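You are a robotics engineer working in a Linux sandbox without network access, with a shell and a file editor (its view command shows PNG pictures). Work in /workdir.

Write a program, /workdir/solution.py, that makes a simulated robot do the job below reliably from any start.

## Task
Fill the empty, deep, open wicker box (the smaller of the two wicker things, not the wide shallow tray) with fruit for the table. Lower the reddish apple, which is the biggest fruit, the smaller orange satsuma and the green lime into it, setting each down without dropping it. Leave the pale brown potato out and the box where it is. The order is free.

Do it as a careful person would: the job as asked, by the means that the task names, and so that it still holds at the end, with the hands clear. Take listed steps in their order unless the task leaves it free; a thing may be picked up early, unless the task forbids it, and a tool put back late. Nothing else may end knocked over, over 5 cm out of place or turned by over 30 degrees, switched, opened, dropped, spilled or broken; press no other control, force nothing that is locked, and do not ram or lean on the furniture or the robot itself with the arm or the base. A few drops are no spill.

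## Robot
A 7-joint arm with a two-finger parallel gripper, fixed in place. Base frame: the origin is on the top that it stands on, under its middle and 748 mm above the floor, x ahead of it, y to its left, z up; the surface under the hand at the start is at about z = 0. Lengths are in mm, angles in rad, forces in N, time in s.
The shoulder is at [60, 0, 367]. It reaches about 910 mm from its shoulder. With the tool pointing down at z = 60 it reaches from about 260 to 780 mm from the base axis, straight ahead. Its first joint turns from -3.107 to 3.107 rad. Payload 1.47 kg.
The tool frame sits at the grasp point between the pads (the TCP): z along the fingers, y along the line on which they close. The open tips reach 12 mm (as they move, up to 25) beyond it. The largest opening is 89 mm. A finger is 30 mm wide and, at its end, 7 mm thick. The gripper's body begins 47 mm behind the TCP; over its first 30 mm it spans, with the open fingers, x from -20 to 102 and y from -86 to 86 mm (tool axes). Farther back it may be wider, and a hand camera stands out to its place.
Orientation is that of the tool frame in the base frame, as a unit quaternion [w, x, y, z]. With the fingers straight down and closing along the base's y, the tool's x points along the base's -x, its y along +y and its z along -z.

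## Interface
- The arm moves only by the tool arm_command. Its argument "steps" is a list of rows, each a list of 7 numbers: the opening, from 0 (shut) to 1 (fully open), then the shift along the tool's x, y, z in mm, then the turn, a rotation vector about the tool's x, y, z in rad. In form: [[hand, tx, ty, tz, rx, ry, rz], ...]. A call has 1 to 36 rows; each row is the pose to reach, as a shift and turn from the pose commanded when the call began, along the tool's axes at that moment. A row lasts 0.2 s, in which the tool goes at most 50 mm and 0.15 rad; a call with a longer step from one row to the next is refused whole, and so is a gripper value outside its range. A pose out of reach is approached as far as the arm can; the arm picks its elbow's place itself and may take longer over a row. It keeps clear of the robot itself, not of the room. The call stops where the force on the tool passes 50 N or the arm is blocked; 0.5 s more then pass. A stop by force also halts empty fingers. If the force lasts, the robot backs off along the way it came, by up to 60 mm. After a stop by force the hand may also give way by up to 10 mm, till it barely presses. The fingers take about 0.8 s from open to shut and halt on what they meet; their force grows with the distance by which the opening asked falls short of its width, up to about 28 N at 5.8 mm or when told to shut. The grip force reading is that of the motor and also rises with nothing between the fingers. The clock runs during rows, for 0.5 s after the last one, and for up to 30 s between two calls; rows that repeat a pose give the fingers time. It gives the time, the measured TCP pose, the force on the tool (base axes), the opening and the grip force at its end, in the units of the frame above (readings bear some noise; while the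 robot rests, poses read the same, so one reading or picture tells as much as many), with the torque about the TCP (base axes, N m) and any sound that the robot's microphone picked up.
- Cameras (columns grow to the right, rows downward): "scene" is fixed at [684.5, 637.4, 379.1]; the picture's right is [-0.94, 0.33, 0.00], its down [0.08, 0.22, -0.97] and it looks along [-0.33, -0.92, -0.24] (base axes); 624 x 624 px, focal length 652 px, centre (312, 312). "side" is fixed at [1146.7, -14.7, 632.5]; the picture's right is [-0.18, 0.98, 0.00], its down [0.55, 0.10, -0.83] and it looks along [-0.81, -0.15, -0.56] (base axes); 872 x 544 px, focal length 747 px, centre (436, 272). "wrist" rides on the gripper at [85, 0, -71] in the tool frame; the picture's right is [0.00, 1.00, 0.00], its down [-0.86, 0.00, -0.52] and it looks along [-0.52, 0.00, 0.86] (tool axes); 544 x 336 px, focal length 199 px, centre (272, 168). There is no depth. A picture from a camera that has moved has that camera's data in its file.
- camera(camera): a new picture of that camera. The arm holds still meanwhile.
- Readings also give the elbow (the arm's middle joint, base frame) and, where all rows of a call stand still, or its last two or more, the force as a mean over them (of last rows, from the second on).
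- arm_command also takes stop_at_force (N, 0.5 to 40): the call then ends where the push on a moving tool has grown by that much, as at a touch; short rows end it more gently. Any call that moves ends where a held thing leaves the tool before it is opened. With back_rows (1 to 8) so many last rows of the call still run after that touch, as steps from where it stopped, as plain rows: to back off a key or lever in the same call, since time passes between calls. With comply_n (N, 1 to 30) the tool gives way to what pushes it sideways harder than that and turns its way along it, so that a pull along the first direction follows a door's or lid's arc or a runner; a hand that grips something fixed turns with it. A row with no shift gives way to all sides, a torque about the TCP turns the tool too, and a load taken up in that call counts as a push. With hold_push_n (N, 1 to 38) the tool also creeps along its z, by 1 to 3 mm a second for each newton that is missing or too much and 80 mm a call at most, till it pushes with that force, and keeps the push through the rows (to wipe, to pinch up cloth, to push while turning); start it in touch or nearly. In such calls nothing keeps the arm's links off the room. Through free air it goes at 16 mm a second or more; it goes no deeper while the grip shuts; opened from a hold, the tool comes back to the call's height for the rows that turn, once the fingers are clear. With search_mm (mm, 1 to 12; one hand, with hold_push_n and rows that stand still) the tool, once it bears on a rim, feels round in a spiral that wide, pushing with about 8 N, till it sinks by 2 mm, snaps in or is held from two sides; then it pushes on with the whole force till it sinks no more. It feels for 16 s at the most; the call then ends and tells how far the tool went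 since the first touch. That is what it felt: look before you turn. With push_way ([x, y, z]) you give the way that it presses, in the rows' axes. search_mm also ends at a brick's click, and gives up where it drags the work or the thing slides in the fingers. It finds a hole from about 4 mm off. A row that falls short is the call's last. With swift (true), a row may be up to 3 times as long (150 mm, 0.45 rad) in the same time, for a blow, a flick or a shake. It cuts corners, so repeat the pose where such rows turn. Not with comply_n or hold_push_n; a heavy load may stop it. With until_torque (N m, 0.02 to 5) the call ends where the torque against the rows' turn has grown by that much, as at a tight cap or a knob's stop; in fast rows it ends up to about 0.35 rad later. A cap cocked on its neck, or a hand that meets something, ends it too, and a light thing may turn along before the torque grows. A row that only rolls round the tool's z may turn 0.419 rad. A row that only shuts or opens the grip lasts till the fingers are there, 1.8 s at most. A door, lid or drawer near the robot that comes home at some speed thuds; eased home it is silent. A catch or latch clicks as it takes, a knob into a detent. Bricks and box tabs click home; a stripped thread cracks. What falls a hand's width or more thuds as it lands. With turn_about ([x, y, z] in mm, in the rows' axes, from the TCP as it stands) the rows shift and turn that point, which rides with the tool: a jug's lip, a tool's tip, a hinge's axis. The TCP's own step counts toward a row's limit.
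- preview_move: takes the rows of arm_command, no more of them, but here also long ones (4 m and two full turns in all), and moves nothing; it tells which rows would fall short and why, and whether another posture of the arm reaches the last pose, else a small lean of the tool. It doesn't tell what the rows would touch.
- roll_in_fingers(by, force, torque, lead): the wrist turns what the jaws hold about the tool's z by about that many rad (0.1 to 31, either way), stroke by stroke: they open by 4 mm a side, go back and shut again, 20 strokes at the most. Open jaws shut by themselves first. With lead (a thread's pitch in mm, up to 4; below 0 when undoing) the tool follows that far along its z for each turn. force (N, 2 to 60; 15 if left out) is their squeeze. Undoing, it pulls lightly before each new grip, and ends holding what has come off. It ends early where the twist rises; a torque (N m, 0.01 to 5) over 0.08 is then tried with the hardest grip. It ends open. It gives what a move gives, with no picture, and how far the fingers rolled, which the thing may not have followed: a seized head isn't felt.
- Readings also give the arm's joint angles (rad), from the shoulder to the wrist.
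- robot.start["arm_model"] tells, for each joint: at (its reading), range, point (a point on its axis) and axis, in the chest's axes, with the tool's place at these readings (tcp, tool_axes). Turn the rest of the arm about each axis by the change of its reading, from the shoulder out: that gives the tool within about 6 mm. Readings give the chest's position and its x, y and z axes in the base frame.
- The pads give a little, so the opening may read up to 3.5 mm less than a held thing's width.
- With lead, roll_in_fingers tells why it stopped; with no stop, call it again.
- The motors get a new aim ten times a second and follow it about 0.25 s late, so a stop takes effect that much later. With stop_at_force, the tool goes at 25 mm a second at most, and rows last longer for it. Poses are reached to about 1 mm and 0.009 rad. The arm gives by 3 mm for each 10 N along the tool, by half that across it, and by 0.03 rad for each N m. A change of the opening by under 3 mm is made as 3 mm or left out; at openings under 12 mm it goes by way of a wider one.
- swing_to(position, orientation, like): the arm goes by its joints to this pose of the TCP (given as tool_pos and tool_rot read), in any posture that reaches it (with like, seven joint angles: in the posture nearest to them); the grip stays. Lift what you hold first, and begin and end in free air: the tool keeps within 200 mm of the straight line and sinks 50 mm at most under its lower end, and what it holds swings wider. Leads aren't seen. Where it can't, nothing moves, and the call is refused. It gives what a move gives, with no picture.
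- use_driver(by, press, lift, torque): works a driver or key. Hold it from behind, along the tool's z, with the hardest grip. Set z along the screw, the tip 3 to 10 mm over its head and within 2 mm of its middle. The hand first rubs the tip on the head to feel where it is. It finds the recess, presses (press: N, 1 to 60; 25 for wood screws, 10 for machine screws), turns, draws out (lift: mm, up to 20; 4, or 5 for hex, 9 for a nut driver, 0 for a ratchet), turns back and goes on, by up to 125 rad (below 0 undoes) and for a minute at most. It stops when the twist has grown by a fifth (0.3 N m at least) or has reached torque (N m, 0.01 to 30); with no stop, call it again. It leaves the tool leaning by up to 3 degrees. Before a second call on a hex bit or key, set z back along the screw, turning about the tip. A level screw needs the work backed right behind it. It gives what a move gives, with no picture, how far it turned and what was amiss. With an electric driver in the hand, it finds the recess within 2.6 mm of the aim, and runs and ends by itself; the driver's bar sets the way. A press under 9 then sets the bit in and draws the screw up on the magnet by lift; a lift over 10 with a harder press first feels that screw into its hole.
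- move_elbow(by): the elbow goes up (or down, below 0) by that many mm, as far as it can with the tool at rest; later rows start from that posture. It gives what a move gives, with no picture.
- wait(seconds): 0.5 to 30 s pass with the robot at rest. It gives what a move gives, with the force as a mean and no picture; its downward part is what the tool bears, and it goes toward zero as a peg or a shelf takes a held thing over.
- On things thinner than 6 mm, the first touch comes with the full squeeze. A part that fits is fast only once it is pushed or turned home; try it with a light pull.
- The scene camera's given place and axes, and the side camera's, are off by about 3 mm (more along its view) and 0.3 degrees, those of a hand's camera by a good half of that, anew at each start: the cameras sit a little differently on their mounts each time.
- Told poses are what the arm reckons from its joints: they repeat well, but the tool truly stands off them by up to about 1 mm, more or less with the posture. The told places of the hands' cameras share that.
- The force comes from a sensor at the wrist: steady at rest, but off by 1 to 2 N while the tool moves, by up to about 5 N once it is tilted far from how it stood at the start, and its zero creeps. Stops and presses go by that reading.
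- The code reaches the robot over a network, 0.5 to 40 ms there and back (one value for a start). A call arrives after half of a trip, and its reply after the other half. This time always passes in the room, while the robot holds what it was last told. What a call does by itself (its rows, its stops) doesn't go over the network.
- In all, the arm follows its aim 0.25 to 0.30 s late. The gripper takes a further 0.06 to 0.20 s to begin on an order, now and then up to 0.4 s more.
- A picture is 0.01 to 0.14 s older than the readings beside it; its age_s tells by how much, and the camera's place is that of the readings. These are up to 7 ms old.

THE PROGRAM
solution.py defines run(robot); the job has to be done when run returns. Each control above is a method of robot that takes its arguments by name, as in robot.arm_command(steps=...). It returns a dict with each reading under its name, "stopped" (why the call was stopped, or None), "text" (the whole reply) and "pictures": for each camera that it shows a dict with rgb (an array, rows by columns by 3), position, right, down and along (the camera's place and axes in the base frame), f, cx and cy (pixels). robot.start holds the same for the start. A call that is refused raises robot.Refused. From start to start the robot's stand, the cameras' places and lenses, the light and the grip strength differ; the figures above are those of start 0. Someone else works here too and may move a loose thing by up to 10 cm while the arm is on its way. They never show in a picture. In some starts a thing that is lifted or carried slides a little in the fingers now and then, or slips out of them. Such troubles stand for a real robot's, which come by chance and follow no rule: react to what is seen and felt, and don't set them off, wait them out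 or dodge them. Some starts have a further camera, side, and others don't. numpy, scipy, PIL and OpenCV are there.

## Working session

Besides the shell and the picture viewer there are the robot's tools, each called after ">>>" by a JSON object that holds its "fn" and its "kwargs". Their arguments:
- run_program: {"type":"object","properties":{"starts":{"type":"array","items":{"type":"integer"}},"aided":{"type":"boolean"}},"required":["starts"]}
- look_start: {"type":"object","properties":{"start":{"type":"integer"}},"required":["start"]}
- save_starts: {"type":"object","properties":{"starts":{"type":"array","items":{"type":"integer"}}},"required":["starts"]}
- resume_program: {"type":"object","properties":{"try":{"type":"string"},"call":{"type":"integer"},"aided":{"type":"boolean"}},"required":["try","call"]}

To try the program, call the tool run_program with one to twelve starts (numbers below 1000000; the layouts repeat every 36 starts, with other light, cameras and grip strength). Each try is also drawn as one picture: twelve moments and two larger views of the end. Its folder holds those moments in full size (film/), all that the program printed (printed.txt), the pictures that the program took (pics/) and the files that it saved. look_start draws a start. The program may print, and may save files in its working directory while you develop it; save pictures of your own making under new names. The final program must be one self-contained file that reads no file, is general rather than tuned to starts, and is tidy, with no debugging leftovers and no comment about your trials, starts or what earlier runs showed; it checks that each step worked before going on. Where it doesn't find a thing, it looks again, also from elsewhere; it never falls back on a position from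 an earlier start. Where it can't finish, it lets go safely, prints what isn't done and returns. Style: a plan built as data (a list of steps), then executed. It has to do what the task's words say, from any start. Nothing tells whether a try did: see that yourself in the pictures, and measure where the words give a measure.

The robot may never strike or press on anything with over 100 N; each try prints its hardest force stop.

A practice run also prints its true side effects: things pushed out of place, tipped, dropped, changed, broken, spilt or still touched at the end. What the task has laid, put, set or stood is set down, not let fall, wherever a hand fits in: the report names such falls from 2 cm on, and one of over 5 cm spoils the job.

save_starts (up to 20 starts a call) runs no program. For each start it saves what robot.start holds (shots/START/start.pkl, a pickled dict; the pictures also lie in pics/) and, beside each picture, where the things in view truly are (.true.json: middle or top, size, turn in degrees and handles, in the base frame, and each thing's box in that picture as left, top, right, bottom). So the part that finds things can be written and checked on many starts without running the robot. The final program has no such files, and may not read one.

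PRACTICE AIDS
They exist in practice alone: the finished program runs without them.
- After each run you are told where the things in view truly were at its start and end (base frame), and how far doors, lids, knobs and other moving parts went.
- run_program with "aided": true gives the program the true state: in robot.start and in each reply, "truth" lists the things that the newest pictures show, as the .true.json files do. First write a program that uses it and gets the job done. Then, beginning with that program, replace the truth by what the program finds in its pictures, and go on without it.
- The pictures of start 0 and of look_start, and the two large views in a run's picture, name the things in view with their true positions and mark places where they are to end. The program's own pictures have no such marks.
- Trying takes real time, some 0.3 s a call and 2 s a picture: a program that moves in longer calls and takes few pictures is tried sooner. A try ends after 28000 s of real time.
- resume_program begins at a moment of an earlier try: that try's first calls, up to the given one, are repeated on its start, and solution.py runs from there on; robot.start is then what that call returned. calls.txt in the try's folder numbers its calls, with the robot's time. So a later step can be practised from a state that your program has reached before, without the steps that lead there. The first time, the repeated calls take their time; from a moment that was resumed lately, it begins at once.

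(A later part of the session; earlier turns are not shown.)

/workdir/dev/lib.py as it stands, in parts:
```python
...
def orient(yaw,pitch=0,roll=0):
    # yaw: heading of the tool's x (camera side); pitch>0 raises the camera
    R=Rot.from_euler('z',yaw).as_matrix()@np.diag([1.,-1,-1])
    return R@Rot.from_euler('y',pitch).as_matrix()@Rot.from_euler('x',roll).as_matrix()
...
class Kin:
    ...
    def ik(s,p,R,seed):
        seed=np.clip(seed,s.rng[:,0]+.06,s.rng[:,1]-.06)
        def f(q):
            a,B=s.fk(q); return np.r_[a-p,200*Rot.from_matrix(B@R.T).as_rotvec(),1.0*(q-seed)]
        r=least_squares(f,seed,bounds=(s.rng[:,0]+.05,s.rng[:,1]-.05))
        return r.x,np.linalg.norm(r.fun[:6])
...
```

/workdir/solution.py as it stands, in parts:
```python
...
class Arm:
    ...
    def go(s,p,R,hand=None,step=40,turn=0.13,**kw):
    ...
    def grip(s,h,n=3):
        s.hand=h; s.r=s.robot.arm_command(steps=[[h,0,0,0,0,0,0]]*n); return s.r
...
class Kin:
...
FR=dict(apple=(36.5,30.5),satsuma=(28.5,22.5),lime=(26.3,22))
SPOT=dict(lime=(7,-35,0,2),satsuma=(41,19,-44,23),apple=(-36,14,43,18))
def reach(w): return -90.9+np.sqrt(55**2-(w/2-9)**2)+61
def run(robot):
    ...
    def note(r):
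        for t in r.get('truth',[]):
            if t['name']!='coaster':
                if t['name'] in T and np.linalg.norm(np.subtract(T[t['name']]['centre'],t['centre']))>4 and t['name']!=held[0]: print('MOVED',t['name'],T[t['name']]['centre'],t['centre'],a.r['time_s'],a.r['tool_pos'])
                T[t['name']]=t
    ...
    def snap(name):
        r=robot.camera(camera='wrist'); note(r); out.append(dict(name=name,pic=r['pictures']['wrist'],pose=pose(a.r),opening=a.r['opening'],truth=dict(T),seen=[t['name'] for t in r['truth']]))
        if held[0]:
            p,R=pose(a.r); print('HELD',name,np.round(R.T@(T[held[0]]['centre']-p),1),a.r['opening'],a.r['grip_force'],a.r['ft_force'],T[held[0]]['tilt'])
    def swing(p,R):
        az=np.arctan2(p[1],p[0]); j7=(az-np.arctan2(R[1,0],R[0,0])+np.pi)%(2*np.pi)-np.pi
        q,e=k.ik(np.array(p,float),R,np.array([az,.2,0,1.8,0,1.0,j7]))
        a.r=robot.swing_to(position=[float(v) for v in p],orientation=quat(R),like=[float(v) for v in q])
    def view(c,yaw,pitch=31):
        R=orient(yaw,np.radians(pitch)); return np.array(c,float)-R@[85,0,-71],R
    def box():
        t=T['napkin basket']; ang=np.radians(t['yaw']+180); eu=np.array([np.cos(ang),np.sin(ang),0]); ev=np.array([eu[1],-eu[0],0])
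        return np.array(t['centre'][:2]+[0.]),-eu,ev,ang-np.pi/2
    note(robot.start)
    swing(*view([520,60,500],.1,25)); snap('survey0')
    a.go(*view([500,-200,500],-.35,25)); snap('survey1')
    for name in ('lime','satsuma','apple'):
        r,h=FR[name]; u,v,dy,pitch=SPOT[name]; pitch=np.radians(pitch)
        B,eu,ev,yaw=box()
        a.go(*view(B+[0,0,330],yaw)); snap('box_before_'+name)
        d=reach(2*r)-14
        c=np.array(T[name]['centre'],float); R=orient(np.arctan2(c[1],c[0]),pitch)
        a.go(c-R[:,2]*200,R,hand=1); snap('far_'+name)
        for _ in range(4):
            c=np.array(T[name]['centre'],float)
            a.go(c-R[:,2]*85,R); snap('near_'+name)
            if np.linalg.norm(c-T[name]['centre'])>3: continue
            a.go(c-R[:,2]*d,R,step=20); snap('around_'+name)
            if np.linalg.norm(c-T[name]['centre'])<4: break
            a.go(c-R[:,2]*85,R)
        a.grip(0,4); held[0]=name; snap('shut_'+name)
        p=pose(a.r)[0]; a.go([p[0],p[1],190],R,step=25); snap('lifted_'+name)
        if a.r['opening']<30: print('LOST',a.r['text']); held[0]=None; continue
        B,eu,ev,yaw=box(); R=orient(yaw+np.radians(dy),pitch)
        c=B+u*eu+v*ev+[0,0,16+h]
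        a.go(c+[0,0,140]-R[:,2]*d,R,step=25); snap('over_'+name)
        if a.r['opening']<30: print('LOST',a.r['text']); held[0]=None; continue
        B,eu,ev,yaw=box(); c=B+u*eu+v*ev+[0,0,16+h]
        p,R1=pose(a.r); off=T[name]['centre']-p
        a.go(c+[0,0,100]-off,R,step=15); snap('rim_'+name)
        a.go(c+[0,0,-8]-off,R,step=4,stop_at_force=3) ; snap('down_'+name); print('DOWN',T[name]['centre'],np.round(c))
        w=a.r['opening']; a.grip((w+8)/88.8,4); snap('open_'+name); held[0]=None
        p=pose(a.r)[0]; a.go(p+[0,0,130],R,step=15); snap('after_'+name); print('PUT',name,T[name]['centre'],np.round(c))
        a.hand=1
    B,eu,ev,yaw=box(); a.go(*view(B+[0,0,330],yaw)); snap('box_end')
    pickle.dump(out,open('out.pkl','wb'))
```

View /workdir/dev/a.png

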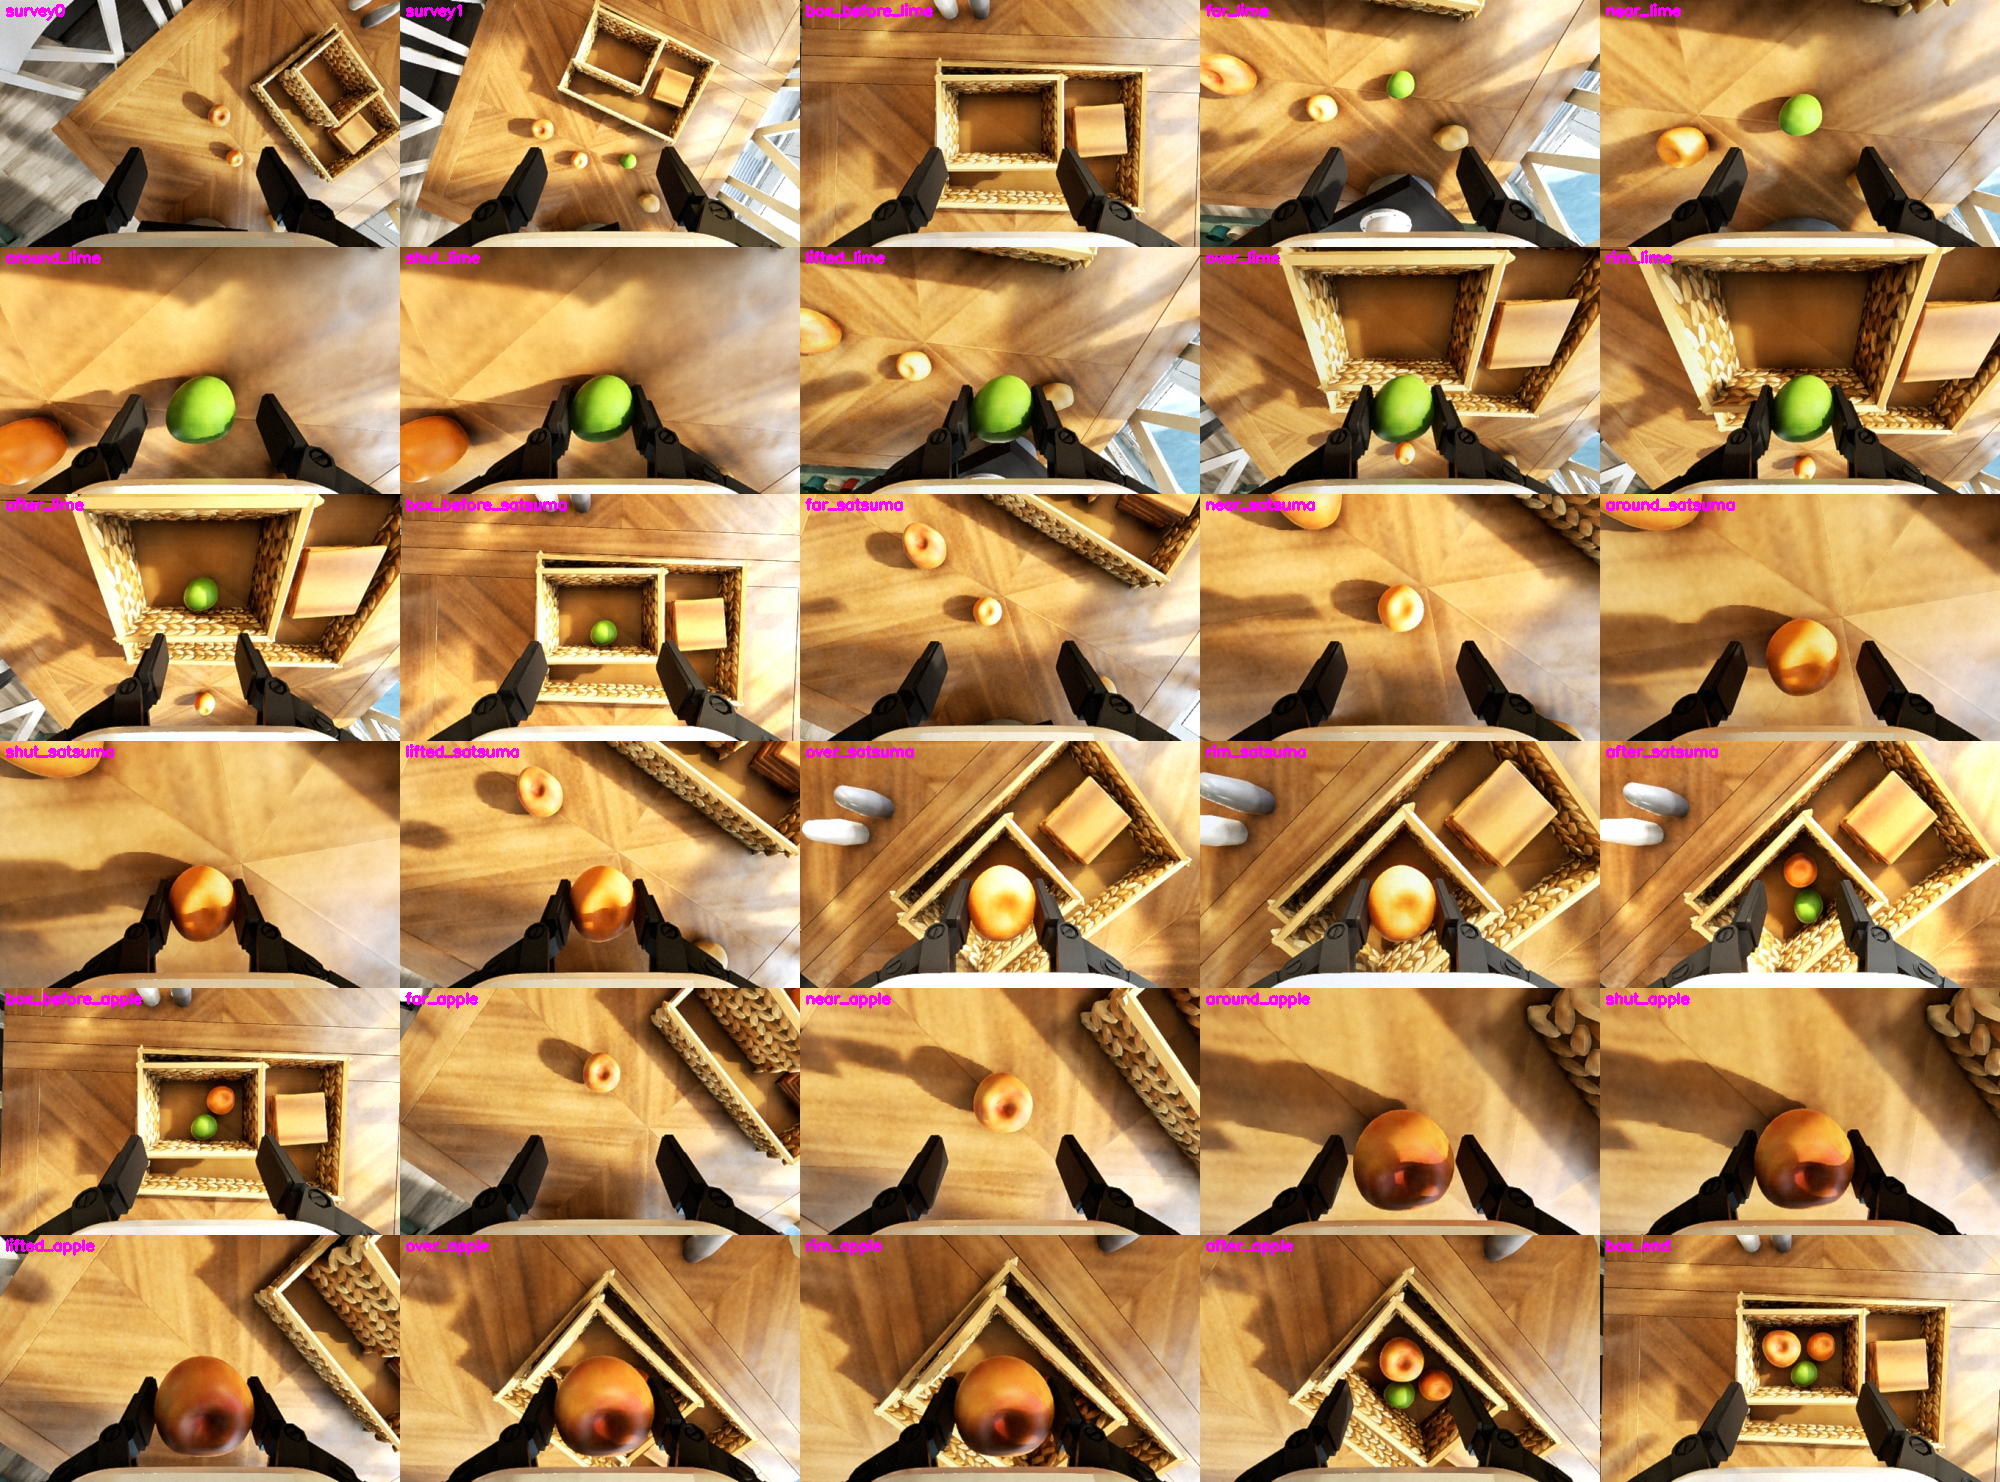

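View /workdir/runs/005_start0/film.png

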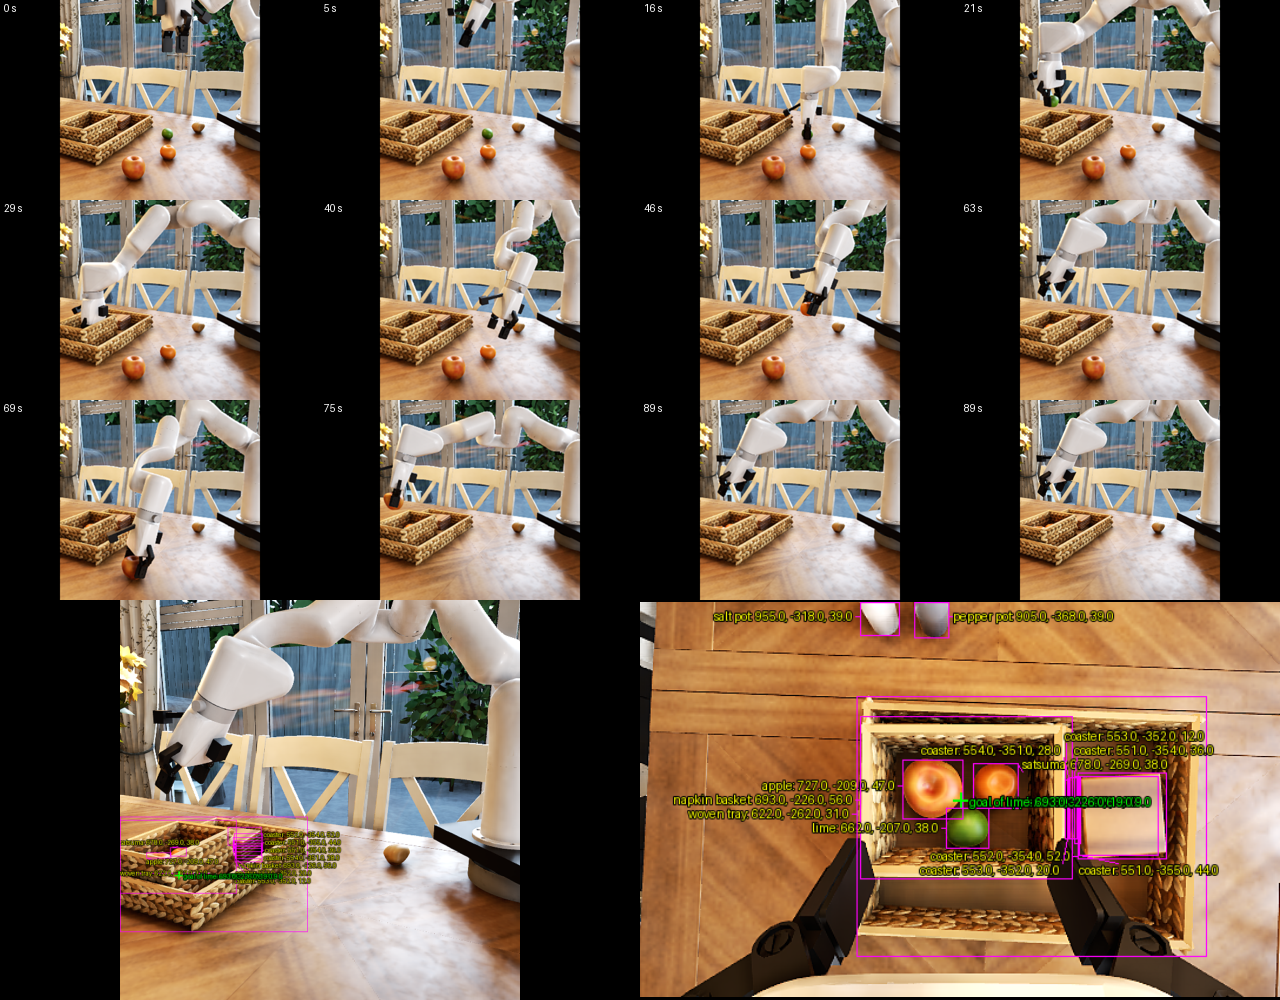

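```bash
cd /workdir; cat > dev/t2.py <<'E'
import sys; sys.path.insert(0,'dev')
from lib import *
np.set_printoptions(precision=2,suppress=True)
s=pickle.load(open('shots/0/start.pkl','rb')); k=Kin(s)
for r in (280,360,430,570):
  for pitch in (0,20):
    for dy in ((0,) if pitch==0 else (0,45,75,100,130)):
        o=[]
        for z,back in ((30,0),(30,80),(160,40)):
            R=orient(np.radians(dy),np.radians(pitch)); p=np.array([r,0,z])-R[:,2]*back
            q,e=k.ik(p,R,np.array([0,.2,0,2.4,0,.5,-np.radians(dy)])); o.append(f'{q} {e:.0f}')
        print(r,pitch,dy,*o)
E
python3 dev/t2.py
```

```text
280 0 0 [-0.    0.32 -0.    3.04 -0.   -0.22 -0.  ] 0 [-0.32 -0.28  0.49  3.11  0.44  0.31 -0.27] 0 [-0.   -0.76 -0.    3.06 -0.    0.85 -0.  ] 0
280 20 0 [ 0.41  0.84 -0.36  3.11 -0.22 -1.14  0.34] 0 [-0.47 -0.32  1.06  3.11  2.46  0.13 -1.84] 0 [-0.97 -1.97  1.16  3.11  1.37  1.85 -0.87] 31
280 20 45 [-0.55  0.6   0.02  3.08 -0.53 -0.7  -0.89] 0 [ 1.15 -0.68 -1.31  3.05  1.72 -0.37 -2.73] 0 [-1.43 -1.97  1.11  3.11  1.46  2.17 -2.02] 3
280 20 75 [ 0.96  0.51 -0.92  2.86  1.81  0.75 -3.  ] 0 [ 0.26 -0.25 -0.61  3.09  0.63  0.35 -2.25] 0 [-0.1  -0.78 -0.34  3.08  0.15  0.84 -1.75] 0
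280 20 100 [-1.14  0.46  0.67  2.95 -0.17  0.05 -2.06] 0 [-0.05 -0.1  -0.25  2.94  0.58  0.54 -2.58] 0 [-0.06 -0.57 -0.3   2.95  0.18  0.92 -2.17] 0
280 20 130 [-0.54  0.34  0.38  2.84  0.39  0.28 -2.82] 0 [-0.1  -0.01 -0.11  2.82  0.35  0.64 -2.8 ] 0 [-0.04 -0.4  -0.2   2.82  0.16  1.01 -2.58] 0
360 0 0 [-0.    0.37  0.    2.8  -0.   -0.02 -0.  ] 0 [-0.   -0.02 -0.    2.85  0.    0.3  -0.  ] 0 [-0.   -0.37 -0.    2.81 -0.    0.7  -0.  ] 0
360 20 0 [-0.    0.59 -0.    2.95 -0.   -0.75 -0.  ] 0 [-1.93 -0.33  1.7   3.11 -0.82 -0.53  0.66] 0 [-0.3  -0.69  0.56  3.11  0.79  0.39 -0.49] 0
360 20 45 [-0.62  0.54  0.22  2.88 -0.52 -0.44 -0.74] 0 [ 0.   -0.04 -0.03  2.9   1.45  0.25 -2.23] 0 [ 0.12 -0.56 -0.34  3.02  0.25  0.46 -1.19] 0
360 20 75 [-1.04  0.56  0.64  2.8  -0.26 -0.06 -1.52] 0 [-0.12  0.02 -0.07  2.81  0.92  0.45 -2.36] 0 [ 0.06 -0.38 -0.32  2.84  0.37  0.69 -1.83] 0
360 20 100 [-0.85  0.49  0.61  2.7   0.22  0.19 -2.24] 0 [-0.2   0.1  -0.02  2.69  0.62  0.58 -2.53] 0 [-0.01 -0.24 -0.23  2.7   0.36  0.85 -2.24] 0
360 20 130 [-0.37  0.43  0.25  2.59  0.33  0.42 -2.72] 0 [-0.19  0.18  0.01  2.55  0.34  0.71 -2.74] 0 [-0.05 -0.12 -0.13  2.56  0.25  0.99 -2.61] 0
430 0 0 [-0.    0.45  0.    2.57  0.    0.12 -0.  ] 0 [-0.    0.16 -0.    2.61  0.    0.37 -0.  ] 0 [-0.   -0.12 -0.    2.58  0.    0.68 -0.  ] 0
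430 20 0 [-0.    0.56 -0.    2.76 -0.   -0.53 -0.  ] 0 [-0.    0.14 -0.    2.95 -0.   -0.3   0.  ] 0 [-0.   -0.3  -0.    2.92  0.    0.17 -0.  ] 0
430 20 45 [-0.7   0.59  0.42  2.69 -0.36 -0.26 -0.8 ] 0 [-0.13  0.12  0.1   2.7   1.29  0.25 -2.07] 0 [ 0.15 -0.24 -0.26  2.78  0.52  0.42 -1.35] 0
430 20 75 [-0.88  0.61  0.64  2.59 -0.    0.06 -1.64] 0 [-0.28  0.18  0.11  2.6   0.81  0.46 -2.23] 0 [-0.01 -0.12 -0.17  2.61  0.53  0.69 -1.91] 0
430 20 100 [-0.59  0.54  0.43  2.47  0.35  0.33 -2.28] 0 [-0.3   0.26  0.1   2.46  0.53  0.62 -2.41] 0 [-0.09 -0.01 -0.1   2.46  0.43  0.87 -2.25] 0
430 20 130 [-0.31  0.53  0.2   2.35  0.26  0.54 -2.64] 0 [-0.23  0.35  0.07  2.3   0.29  0.78 -2.66] 0 [-0.11  0.1  -0.04  2.31  0.27  1.02 -2.6 ] 0
570 0 0 [-0.    0.69 -0.    2.05  0.    0.41 -0.  ] 0 [-0.    0.48 -0.    2.08  0.    0.58 -0.  ] 0 [-0.    0.3  -0.    2.05  0.    0.79 -0.  ] 0
570 20 0 [-0.    0.68  0.    2.31 -0.   -0.19 -0.  ] 0 [-0.    0.38  0.    2.48 -0.   -0.07 -0.  ] 0 [-0.    0.13 -0.    2.44  0.    0.22 -0.  ] 0
570 20 45 [-0.54  0.74  0.45  2.23  0.01  0.03 -1.02] 0 [-0.61  0.46  0.51  2.34  0.33  0.2  -1.26] 0 [-0.19  0.19  0.11  2.29  0.53  0.49 -1.32] 0
570 20 75 [-0.49  0.74  0.4   2.09  0.24  0.34 -1.73] 0 [-0.42  0.5   0.28  2.13  0.43  0.53 -1.86] 0 [-0.24  0.28  0.1   2.11  0.47  0.76 -1.79] 0
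570 20 100 [-0.36  0.76  0.27  1.94  0.27  0.59 -2.13] 0 [-0.34  0.59  0.19  1.94  0.32  0.77 -2.17] 0 [-0.24  0.39  0.1   1.94  0.36  0.97 -2.12] 0
570 20 130 [-0.22  0.81  0.15  1.78  0.18  0.82 -2.51] 0 [-0.23  0.69  0.11  1.71  0.19  1.01 -2.52] 0 [-0.19  0.5   0.08  1.73  0.22  1.18 -2.49] 0
```

```bash
cd /workdir; python3 - <<'E'
s=open('solution.py').read()
s=s.replace("""    swing(*view([520,60,500],.1,25)); snap('survey0')
    a.go(*view([500,-200,500],-.35,25)); snap('survey1')
""","""    a.hand=1
    for i,az in enumerate((.3,0,-.3)):
        P=view([560*np.cos(az),560*np.sin(az),470],az,10)
        swing(*P) if i==0 else a.go(*P)
        snap(f'survey{i}')
""")
s=s.replace("""R=orient(np.arctan2(c[1],c[0]),pitch)
        a.go(c-R[:,2]*200,R,hand=1); snap('far_'+name)""","""R=orient(np.arctan2(c[1],c[0])-dict(lime=0,satsuma=1.3,apple=-.7)[name],pitch)
        a.go(c+[0,0,180],R,hand=1); snap('far_'+name)""")
s=s.replace("a.go(c-R[:,2]*85,R)","a.go(c-R[:,2]*d+[0,0,h+40],R)")
s=s.replace("if a.r['opening']<30: print('LOST',a.r['text']); held[0]=None; continue","if a.r['opening']<30: print('LOST',a.r['text']); held[0]=None; a.grip(1); snap('lost_'+name); note(robot.camera(camera='scene')); print('LOST AT',T[name]); continue")
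s=s.replace("snap('down_'+name); ","").replace("snap('open_'+name); ","").replace("snap('shut_'+name)","")
s=s.replace("satsuma=(41,19,-44,23),apple=(-36,14,43,18)","satsuma=(41,18,-44,20),apple=(-36,14,43,18)")
open('solution.py','w').write(s)
E
cp solution.py dev/aided.py
```

```text
(no output)
```

>>> {"fn": "run_program", "kwargs": {"starts": [3,5,6,7,8,9,12,13,14,15,16,17], "aided": true}}

```text
start 3: the program ran to its end; ended at 89 s after 65 calls; force stops 0; side effects: none; picture: runs/006_start3/film.png
truly, at the start (base frame, mm): apple middle [566.0, 71.0, 31.0], turned -135.0 degrees; napkin basket middle [693.0, -226.0, 56.0], turned -133.0 degrees; satsuma middle [426.0, 0.0, 22.0], turned -135.0 degrees; lime middle [367.0, -156.0, 22.0], turned -135.0 degrees; woven tray middle [622.0, -262.0, 31.0], turned -135.0 degrees; potato middle [205.0, -177.0, 24.0], turned -135.0 degrees; coaster middle [552.0, -354.0, 52.0], turned -128.0 degrees; coaster middle [551.0, -355.0, 44.0], turned -133.0 degrees; coaster middle [551.0, -354.0, 36.0], turned -134.0 degrees; coaster middle [554.0, -351.0, 28.0], turned -132.0 degrees; coaster middle [553.0, -352.0, 20.0], turned -133.0 degrees; coaster middle [553.0, -352.0, 12.0], turned -130.0 degrees
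truly, at the end (base frame, mm): apple middle [727.0, -209.0, 47.0], turned 178.0 degrees; napkin basket middle [693.0, -226.0, 56.0], turned -133.0 degrees; satsuma middle [677.0, -268.0, 38.0], turned -148.0 degrees; lime middle [663.0, -207.0, 38.0], turned -154.0 degrees; woven tray middle [622.0, -262.0, 31.0], turned -135.0 degrees; coaster middle [552.0, -354.0, 52.0], turned -128.0 degrees; coaster middle [551.0, -355.0, 44.0], turned -133.0 degrees; coaster middle [551.0, -354.0, 36.0], turned -134.0 degrees; coaster middle [554.0, -351.0, 28.0], turned -132.0 degrees; coaster middle [553.0, -352.0, 20.0], turned -133.0 degrees; coaster middle [553.0, -352.0, 12.0], turned -130.0 degrees; pepper pot middle [905.0, -368.0, 39.0], turned -135.0 degrees; salt pot middle [955.0, -318.0, 39.0], turned -135.0 degrees
278, 0.785, 1.089] []
HELD rim_satsuma [-0.1  0.5  9. ] 50.8 21.8 [0.2, 0.4, -0.6] 6
go [ 678. -265.   38.] err [-0.7  0.1  7.1] 0.003 stopped in row 28: the force on the tool changed by as much as was asked; the commanded pose now lies on the row's line, as far along as the tool got [0.3, 0.4, 0.0] 50.8 [0.103, 1.141, -0.592, 1.377, 0.314, 0.648, 1.122] []
DOWN [678.0, -268.0, 139.0] [ 678. -268.   38.]
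go [ 677. -265.  176.] err [-0.5  0.1  0.1] 0.003 None [0.1, 0.3, -0.2] 58.4 [0.166, 0.897, -0.677, 1.431, 0.244, 0.834, 1.094] []
MOVED satsuma [678.0, -268.0, 139.0] [677.0, -268.0, 38.0] 59.1 [676.7, -264.7, 175.6]
PUT satsuma [677.0, -268.0, 38.0] [ 678. -268.   38.]
go [ 666. -201.  225.] err [ 0.5 -0.3  0.5] 0.005 None [0.1, 0.0, 0.2] 88.4 [0.274, 0.52, -0.593, 1.969, 0.031, 0.262, 0.534] []
go [566.  71. 211.] err [-0.4  0.2 -0.8] 0.005 None [0.1, -0.5, 0.2] 88.4 [-0.176, 0.183, 0.272, 2.269, 0.351, 0.487, -1.037] []
go [565.  70. 105.] err [0.8 0.3 0.3] 0.007 None [0.1, -0.3, -0.1] 88.4 [-0.18, 0.459, 0.298, 2.276, 0.391, 0.206, -1.119] []
go [565.  70.  35.] err [-0.  -0.1 -0.6] 0.005 None [-0.2, -0.7, 0.0] 88.4 [-0.216, 0.682, 0.335, 2.222, 0.384, 0.045, -1.178] []
go [565.  70. 190.] err [-0.7  0.1  0.2] 0.004 None [0.1, -0.1, -1.4] 72.0 [-0.168, 0.225, 0.267, 2.283, 0.377, 0.435, -1.068] []
HELD lifted_apple [-0.4 -0.3  4.3] 72.0 27.0 [0.1, -0.1, -1.4] 0
go [ 727. -209.  190.] err [0.5 0.3 0.6] 0.006 None [0.0, 0.1, -1.2] 72.0 [-0.244, 0.731, -0.099, 1.492, 0.267, 0.63, -0.504] []
HELD over_apple [-0.3  0.1  3.7] 72.0 26.4 [0.0, 0.1, -1.2] 1
go [ 727. -209.  150.] err [0.5 0.1 1.1] 0.004 None [0.1, -0.1, -1.4] 72.0 [-0.255, 0.803, -0.082, 1.487, 0.278, 0.572, -0.52] []
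HELD rim_apple [-0.7 -0.   4.2] 72.0 26.1 [0.1, -0.1, -1.4] 1
go [ 727. -209.   42.] err [-0.5 -0.2  8.5] 0.002 stopped in row 28: the force on the tool changed by as much as was asked; the commanded pose now lies on the row's line, as far along as the tool got [0.3, -0.6, 0.1] 72.0 [-0.286, 1.011, -0.033, 1.435, 0.302, 0.412, -0.557] []
DOWN [728.0, -209.0, 147.0] [ 728. -209.   46.]
go [ 726. -209.  180.] err [-0.2 -0.8 -0.5] 0.002 None [0.1, -0.3, 0.0] 80.0 [-0.264, 0.75, -0.079, 1.492, 0.258, 0.618, -0.501] []
MOVED apple [728.0, -209.0, 147.0] [727.0, -209.0, 47.0] 86.5 [726.2, -210.0, 180.0]
PUT apple [727.0, -209.0, 47.0] [ 728. -209.   46.]
go [ 666. -201.  225.] err [-0.6  0.3 -0.2] 0.005 None [-0.3, -0.1, -0.6] 88.8 [0.349, 0.543, -0.665, 1.977, 0.148, 0.255, 0.454] []

start 5: the program ran to its end; ended at 86 s after 65 calls; force stops 0; side effects: none; picture: runs/006_start5/film.png
truly, at the start (base frame, mm): apple middle [530.0, 35.0, 31.0], turned -135.0 degrees; napkin basket middle [658.0, -262.0, 56.0], turned -133.0 degrees; satsuma middle [391.0, -36.0, 22.0], turned -135.0 degrees; lime middle [332.0, -191.0, 22.0], turned -135.0 degrees
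truly, at the end (base frame, mm): apple middle [693.0, -245.0, 47.0], turned -179.0 degrees; napkin basket middle [658.0, -262.0, 56.0], turned -133.0 degrees; satsuma middle [644.0, -304.0, 38.0], turned -142.0 degrees; lime middle [627.0, -243.0, 38.0], turned -148.0 degrees; woven tray middle [587.0, -297.0, 31.0], turned -135.0 degrees; coaster middle [516.0, -389.0, 52.0], turned -128.0 degrees; coaster middle [515.0, -390.0, 44.0], turned -133.0 degrees; coaster middle [516.0, -390.0, 36.0], turned -134.0 degrees; coaster middle [518.0, -387.0, 28.0], turned -132.0 degrees; coaster middle [517.0, -388.0, 20.0], turned -133.0 degrees; coaster middle [517.0, -388.0, 12.0], turned -130.0 degrees; pepper pot middle [870.0, -403.0, 39.0], turned -135.0 degrees; salt pot middle [919.0, -353.0, 39.0], turned -135.0 degrees
71, 0.995] []
HELD rim_satsuma [-0.6  0.6  7.9] 53.3 21.3 [-0.4, 0.0, -0.8] 6
go [ 644. -301.   38.] err [ 0.2 -0.1  6.9] 0.006 stopped in row 27: the force on the tool changed by as much as was asked; the commanded pose now lies on the row's line, as far along as the tool got [-0.1, -0.4, 0.8] 53.3 [0.07, 1.093, -0.595, 1.501, 0.353, 0.553, 1.021] []
DOWN [643.0, -304.0, 138.0] [ 643. -304.   38.]
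go [ 644. -302.  175.] err [ 0.1  1.1 -0.8] 0.006 None [-0.2, 0.0, 0.3] 61.9 [0.148, 0.852, -0.705, 1.545, 0.264, 0.763, 1.007] []
MOVED satsuma [643.0, -304.0, 138.0] [644.0, -304.0, 38.0] 57.2 [644.3, -300.4, 174.1]
PUT satsuma [644.0, -304.0, 38.0] [ 643. -304.   38.]
go [ 631. -237.  225.] err [0.5 0.2 1.2] 0.002 None [-0.3, 0.0, 0.3] 88.9 [0.225, 0.454, -0.606, 2.073, 0.059, 0.197, 0.428] []
go [530.  35. 211.] err [-0.4 -0.2  0.3] 0.005 None [-0.3, 0.1, 0.3] 88.9 [-0.147, 0.065, 0.178, 2.409, 0.436, 0.471, -1.108] []
go [529.  34. 105.] err [ 0.4 -0.5 -0.6] 0.007 None [-0.5, 0.3, 0.4] 88.9 [-0.201, 0.374, 0.274, 2.396, 0.644, 0.183, -1.342] []
go [529.  34.  35.] err [ 0.2  0.1 -0.1] 0.004 None [-0.2, -0.1, 0.5] 88.9 [-0.3, 0.627, 0.389, 2.33, 0.691, -0.009, -1.461] []
go [529.  35. 190.] err [-1.  -0.5  0. ] 0.003 None [-0.3, -0.1, -1.4] 72.0 [-0.119, 0.115, 0.155, 2.421, 0.492, 0.415, -1.166] []
HELD lifted_apple [0.4 0.6 4.4] 72.0 21.3 [-0.3, -0.1, -1.4] 0
go [ 692. -245.  190.] err [-0.  -0.1  0.7] 0.006 None [-0.3, 0.2, -1.2] 72.0 [-0.262, 0.672, -0.161, 1.595, 0.365, 0.614, -0.646] []
HELD over_apple [-0.1 -0.3  4.9] 72.0 22.0 [-0.3, 0.2, -1.2] 0
go [ 691. -246.  151.] err [-0.2  0.1  0.1] 0.007 None [-0.5, -0.1, -1.1] 72.0 [-0.281, 0.738, -0.131, 1.604, 0.394, 0.536, -0.672] []
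HELD rim_apple [0.4 0.6 4.6] 72.0 21.2 [-0.5, -0.1, -1.1] 0
go [ 691. -246.   43.] err [0.3 0.3 7.8] 0.004 stopped in row 28: the force on the tool changed by as much as was asked; the commanded pose now lies on the row's line, as far along as the tool got [-0.1, -0.1, 0.1] 72.0 [-0.309, 0.955, -0.079, 1.539, 0.469, 0.387, -0.761] []
DOWN [693.0, -246.0, 147.0] [ 693. -245.   46.]
go [ 690. -245.  181.] err [ 0.7 -0.6  0.1] 0.006 None [-0.3, 0.1, 0.2] 80.1 [-0.265, 0.689, -0.159, 1.593, 0.393, 0.606, -0.668] []
MOVED apple [693.0, -246.0, 147.0] [693.0, -245.0, 47.0] 83.6 [691.1, -245.7, 181.2]
PUT apple [693.0, -245.0, 47.0] [ 693. -245.   46.]
go [ 631. -237.  225.] err [ 0.  -0.1 -0.2] 0.004 None [-0.4, -0.1, 0.4] 88.9 [0.337, 0.499, -0.707, 2.066, 0.297, 0.209, 0.244] []

start 6: the program ran to its end; ended at 87 s after 65 calls; force stops 0; side effects: none; picture: runs/006_start6/film.png
truly, at the start (base frame, mm): apple middle [566.0, 71.0, 31.0], turned -135.0 degrees; napkin basket middle [693.0, -226.0, 56.0], turned -133.0 degrees; satsuma middle [426.0, 0.0, 22.0], turned -135.0 degrees; lime middle [367.0, -156.0, 22.0], turned -135.0 degrees; coaster middle [552.0, -354.0, 52.0], turned -128.0 degrees; coaster middle [550.0, -355.0, 44.0], turned -133.0 degrees; coaster middle [551.0, -354.0, 36.0], turned -134.0 degrees; coaster middle [554.0, -351.0, 28.0], turned -132.0 degrees; potato middle [205.0, -177.0, 24.0], turned -135.0 degrees; coaster middle [553.0, -352.0, 20.0], turned -133.0 degrees; coaster middle [553.0, -352.0, 12.0], turned -130.0 degrees; woven tray middle [622.0, -262.0, 31.0], turned -135.0 degrees
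truly, at the end (base frame, mm): apple middle [728.0, -209.0, 47.0], turned 177.0 degrees; napkin basket middle [693.0, -226.0, 56.0], turned -133.0 degrees; satsuma middle [678.0, -267.0, 38.0], turned -147.0 degrees; lime middle [663.0, -206.0, 38.0], turned -154.0 degrees; woven tray middle [622.0, -262.0, 31.0], turned -135.0 degrees; coaster middle [552.0, -354.0, 52.0], turned -128.0 degrees; coaster middle [550.0, -355.0, 44.0], turned -133.0 degrees; coaster middle [551.0, -354.0, 36.0], turned -134.0 degrees; coaster middle [554.0, -351.0, 28.0], turned -132.0 degrees; coaster middle [553.0, -352.0, 20.0], turned -133.0 degrees; coaster middle [553.0, -352.0, 12.0], turned -130.0 degrees; pepper pot middle [905.0, -368.0, 39.0], turned -135.0 degrees; salt pot middle [955.0, -318.0, 39.0], turned -135.0 degrees
.122, 1.115, 1.768] []
HELD rim_satsuma [0.3 0.5 7.4] 52.4 27.2 [0.3, 0.0, -0.9] 6
go [ 679. -265.   38.] err [0.5 0.1 7. ] 0.007 stopped in row 27: the force on the tool changed by as much as was asked; the commanded pose now lies on the row's line, as far along as the tool got [0.5, 0.2, -0.1] 52.4 [2.382, -1.178, -2.464, 1.292, -1.211, 0.995, 1.833] []
DOWN [678.0, -268.0, 139.0] [ 678. -268.   38.]
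go [ 678. -264.  175.] err [-0.2  0.2 -0.3] 0.007 None [0.2, 0.1, 0.0] 61.3 [2.307, -0.96, -2.328, 1.36, -1.107, 1.164, 1.756] []
MOVED satsuma [678.0, -268.0, 139.0] [678.0, -267.0, 38.0] 58.6 [678.2, -263.3, 174.5]
PUT satsuma [678.0, -267.0, 38.0] [ 678. -268.   38.]
go [ 666. -201.  225.] err [-0.1 -0.1 -0.1] 0.007 None [0.1, -0.4, 0.0] 88.8 [2.04, -0.689, -2.176, 1.861, -1.347, 0.735, 1.363] []
go [566.  71. 211.] err [1.  0.  0.8] 0.004 None [0.0, -0.2, -0.5] 88.8 [1.878, -0.913, -1.703, 2.194, -1.044, 0.801, -0.073] []
go [565.  70. 105.] err [-0.4  0.7 -0.1] 0.009 None [-0.3, -0.2, 0.0] 88.8 [2.047, -1.012, -2.014, 2.175, -1.285, 0.607, 0.035] []
go [565.  70.  35.] err [ 0.4 -0.2 -0. ] 0.002 None [-0.1, -0.1, -0.4] 88.8 [2.166, -1.124, -2.189, 2.091, -1.47, 0.529, 0.129] []
go [565.  69. 190.] err [ 0.3  0.1 -0.4] 0.003 None [0.0, 0.0, -2.1] 71.6 [1.906, -0.922, -1.768, 2.203, -1.082, 0.754, -0.058] []
HELD lifted_apple [0.9 0.  4.1] 71.6 27.9 [0.0, 0.0, -2.1] 0
go [ 727. -209.  190.] err [0.3 0.3 0.5] 0.002 None [0.1, 0.2, -1.5] 71.6 [2.114, -1.072, -2.091, 1.424, -1.012, 0.89, 0.169] []
HELD over_apple [-0.   0.1  3.7] 71.6 27.4 [0.1, 0.2, -1.5] 0
go [ 727. -209.  150.] err [-0.4  0.3  0. ] 0.005 None [-0.3, 0.1, -1.5] 71.6 [2.131, -1.127, -2.138, 1.431, -1.063, 0.827, 0.194] []
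HELD rim_apple [0.4 0.2 4.3] 71.6 27.9 [-0.3, 0.1, -1.5] 0
go [ 727. -209.   42.] err [0.  0.2 8.7] 0.006 stopped in row 28: the force on the tool changed by as much as was asked; the commanded pose now lies on the row's line, as far along as the tool got [0.1, 0.0, 0.2] 71.6 [2.197, -1.297, -2.25, 1.358, -1.176, 0.698, 0.237] []
DOWN [728.0, -209.0, 146.0] [ 728. -209.   46.]
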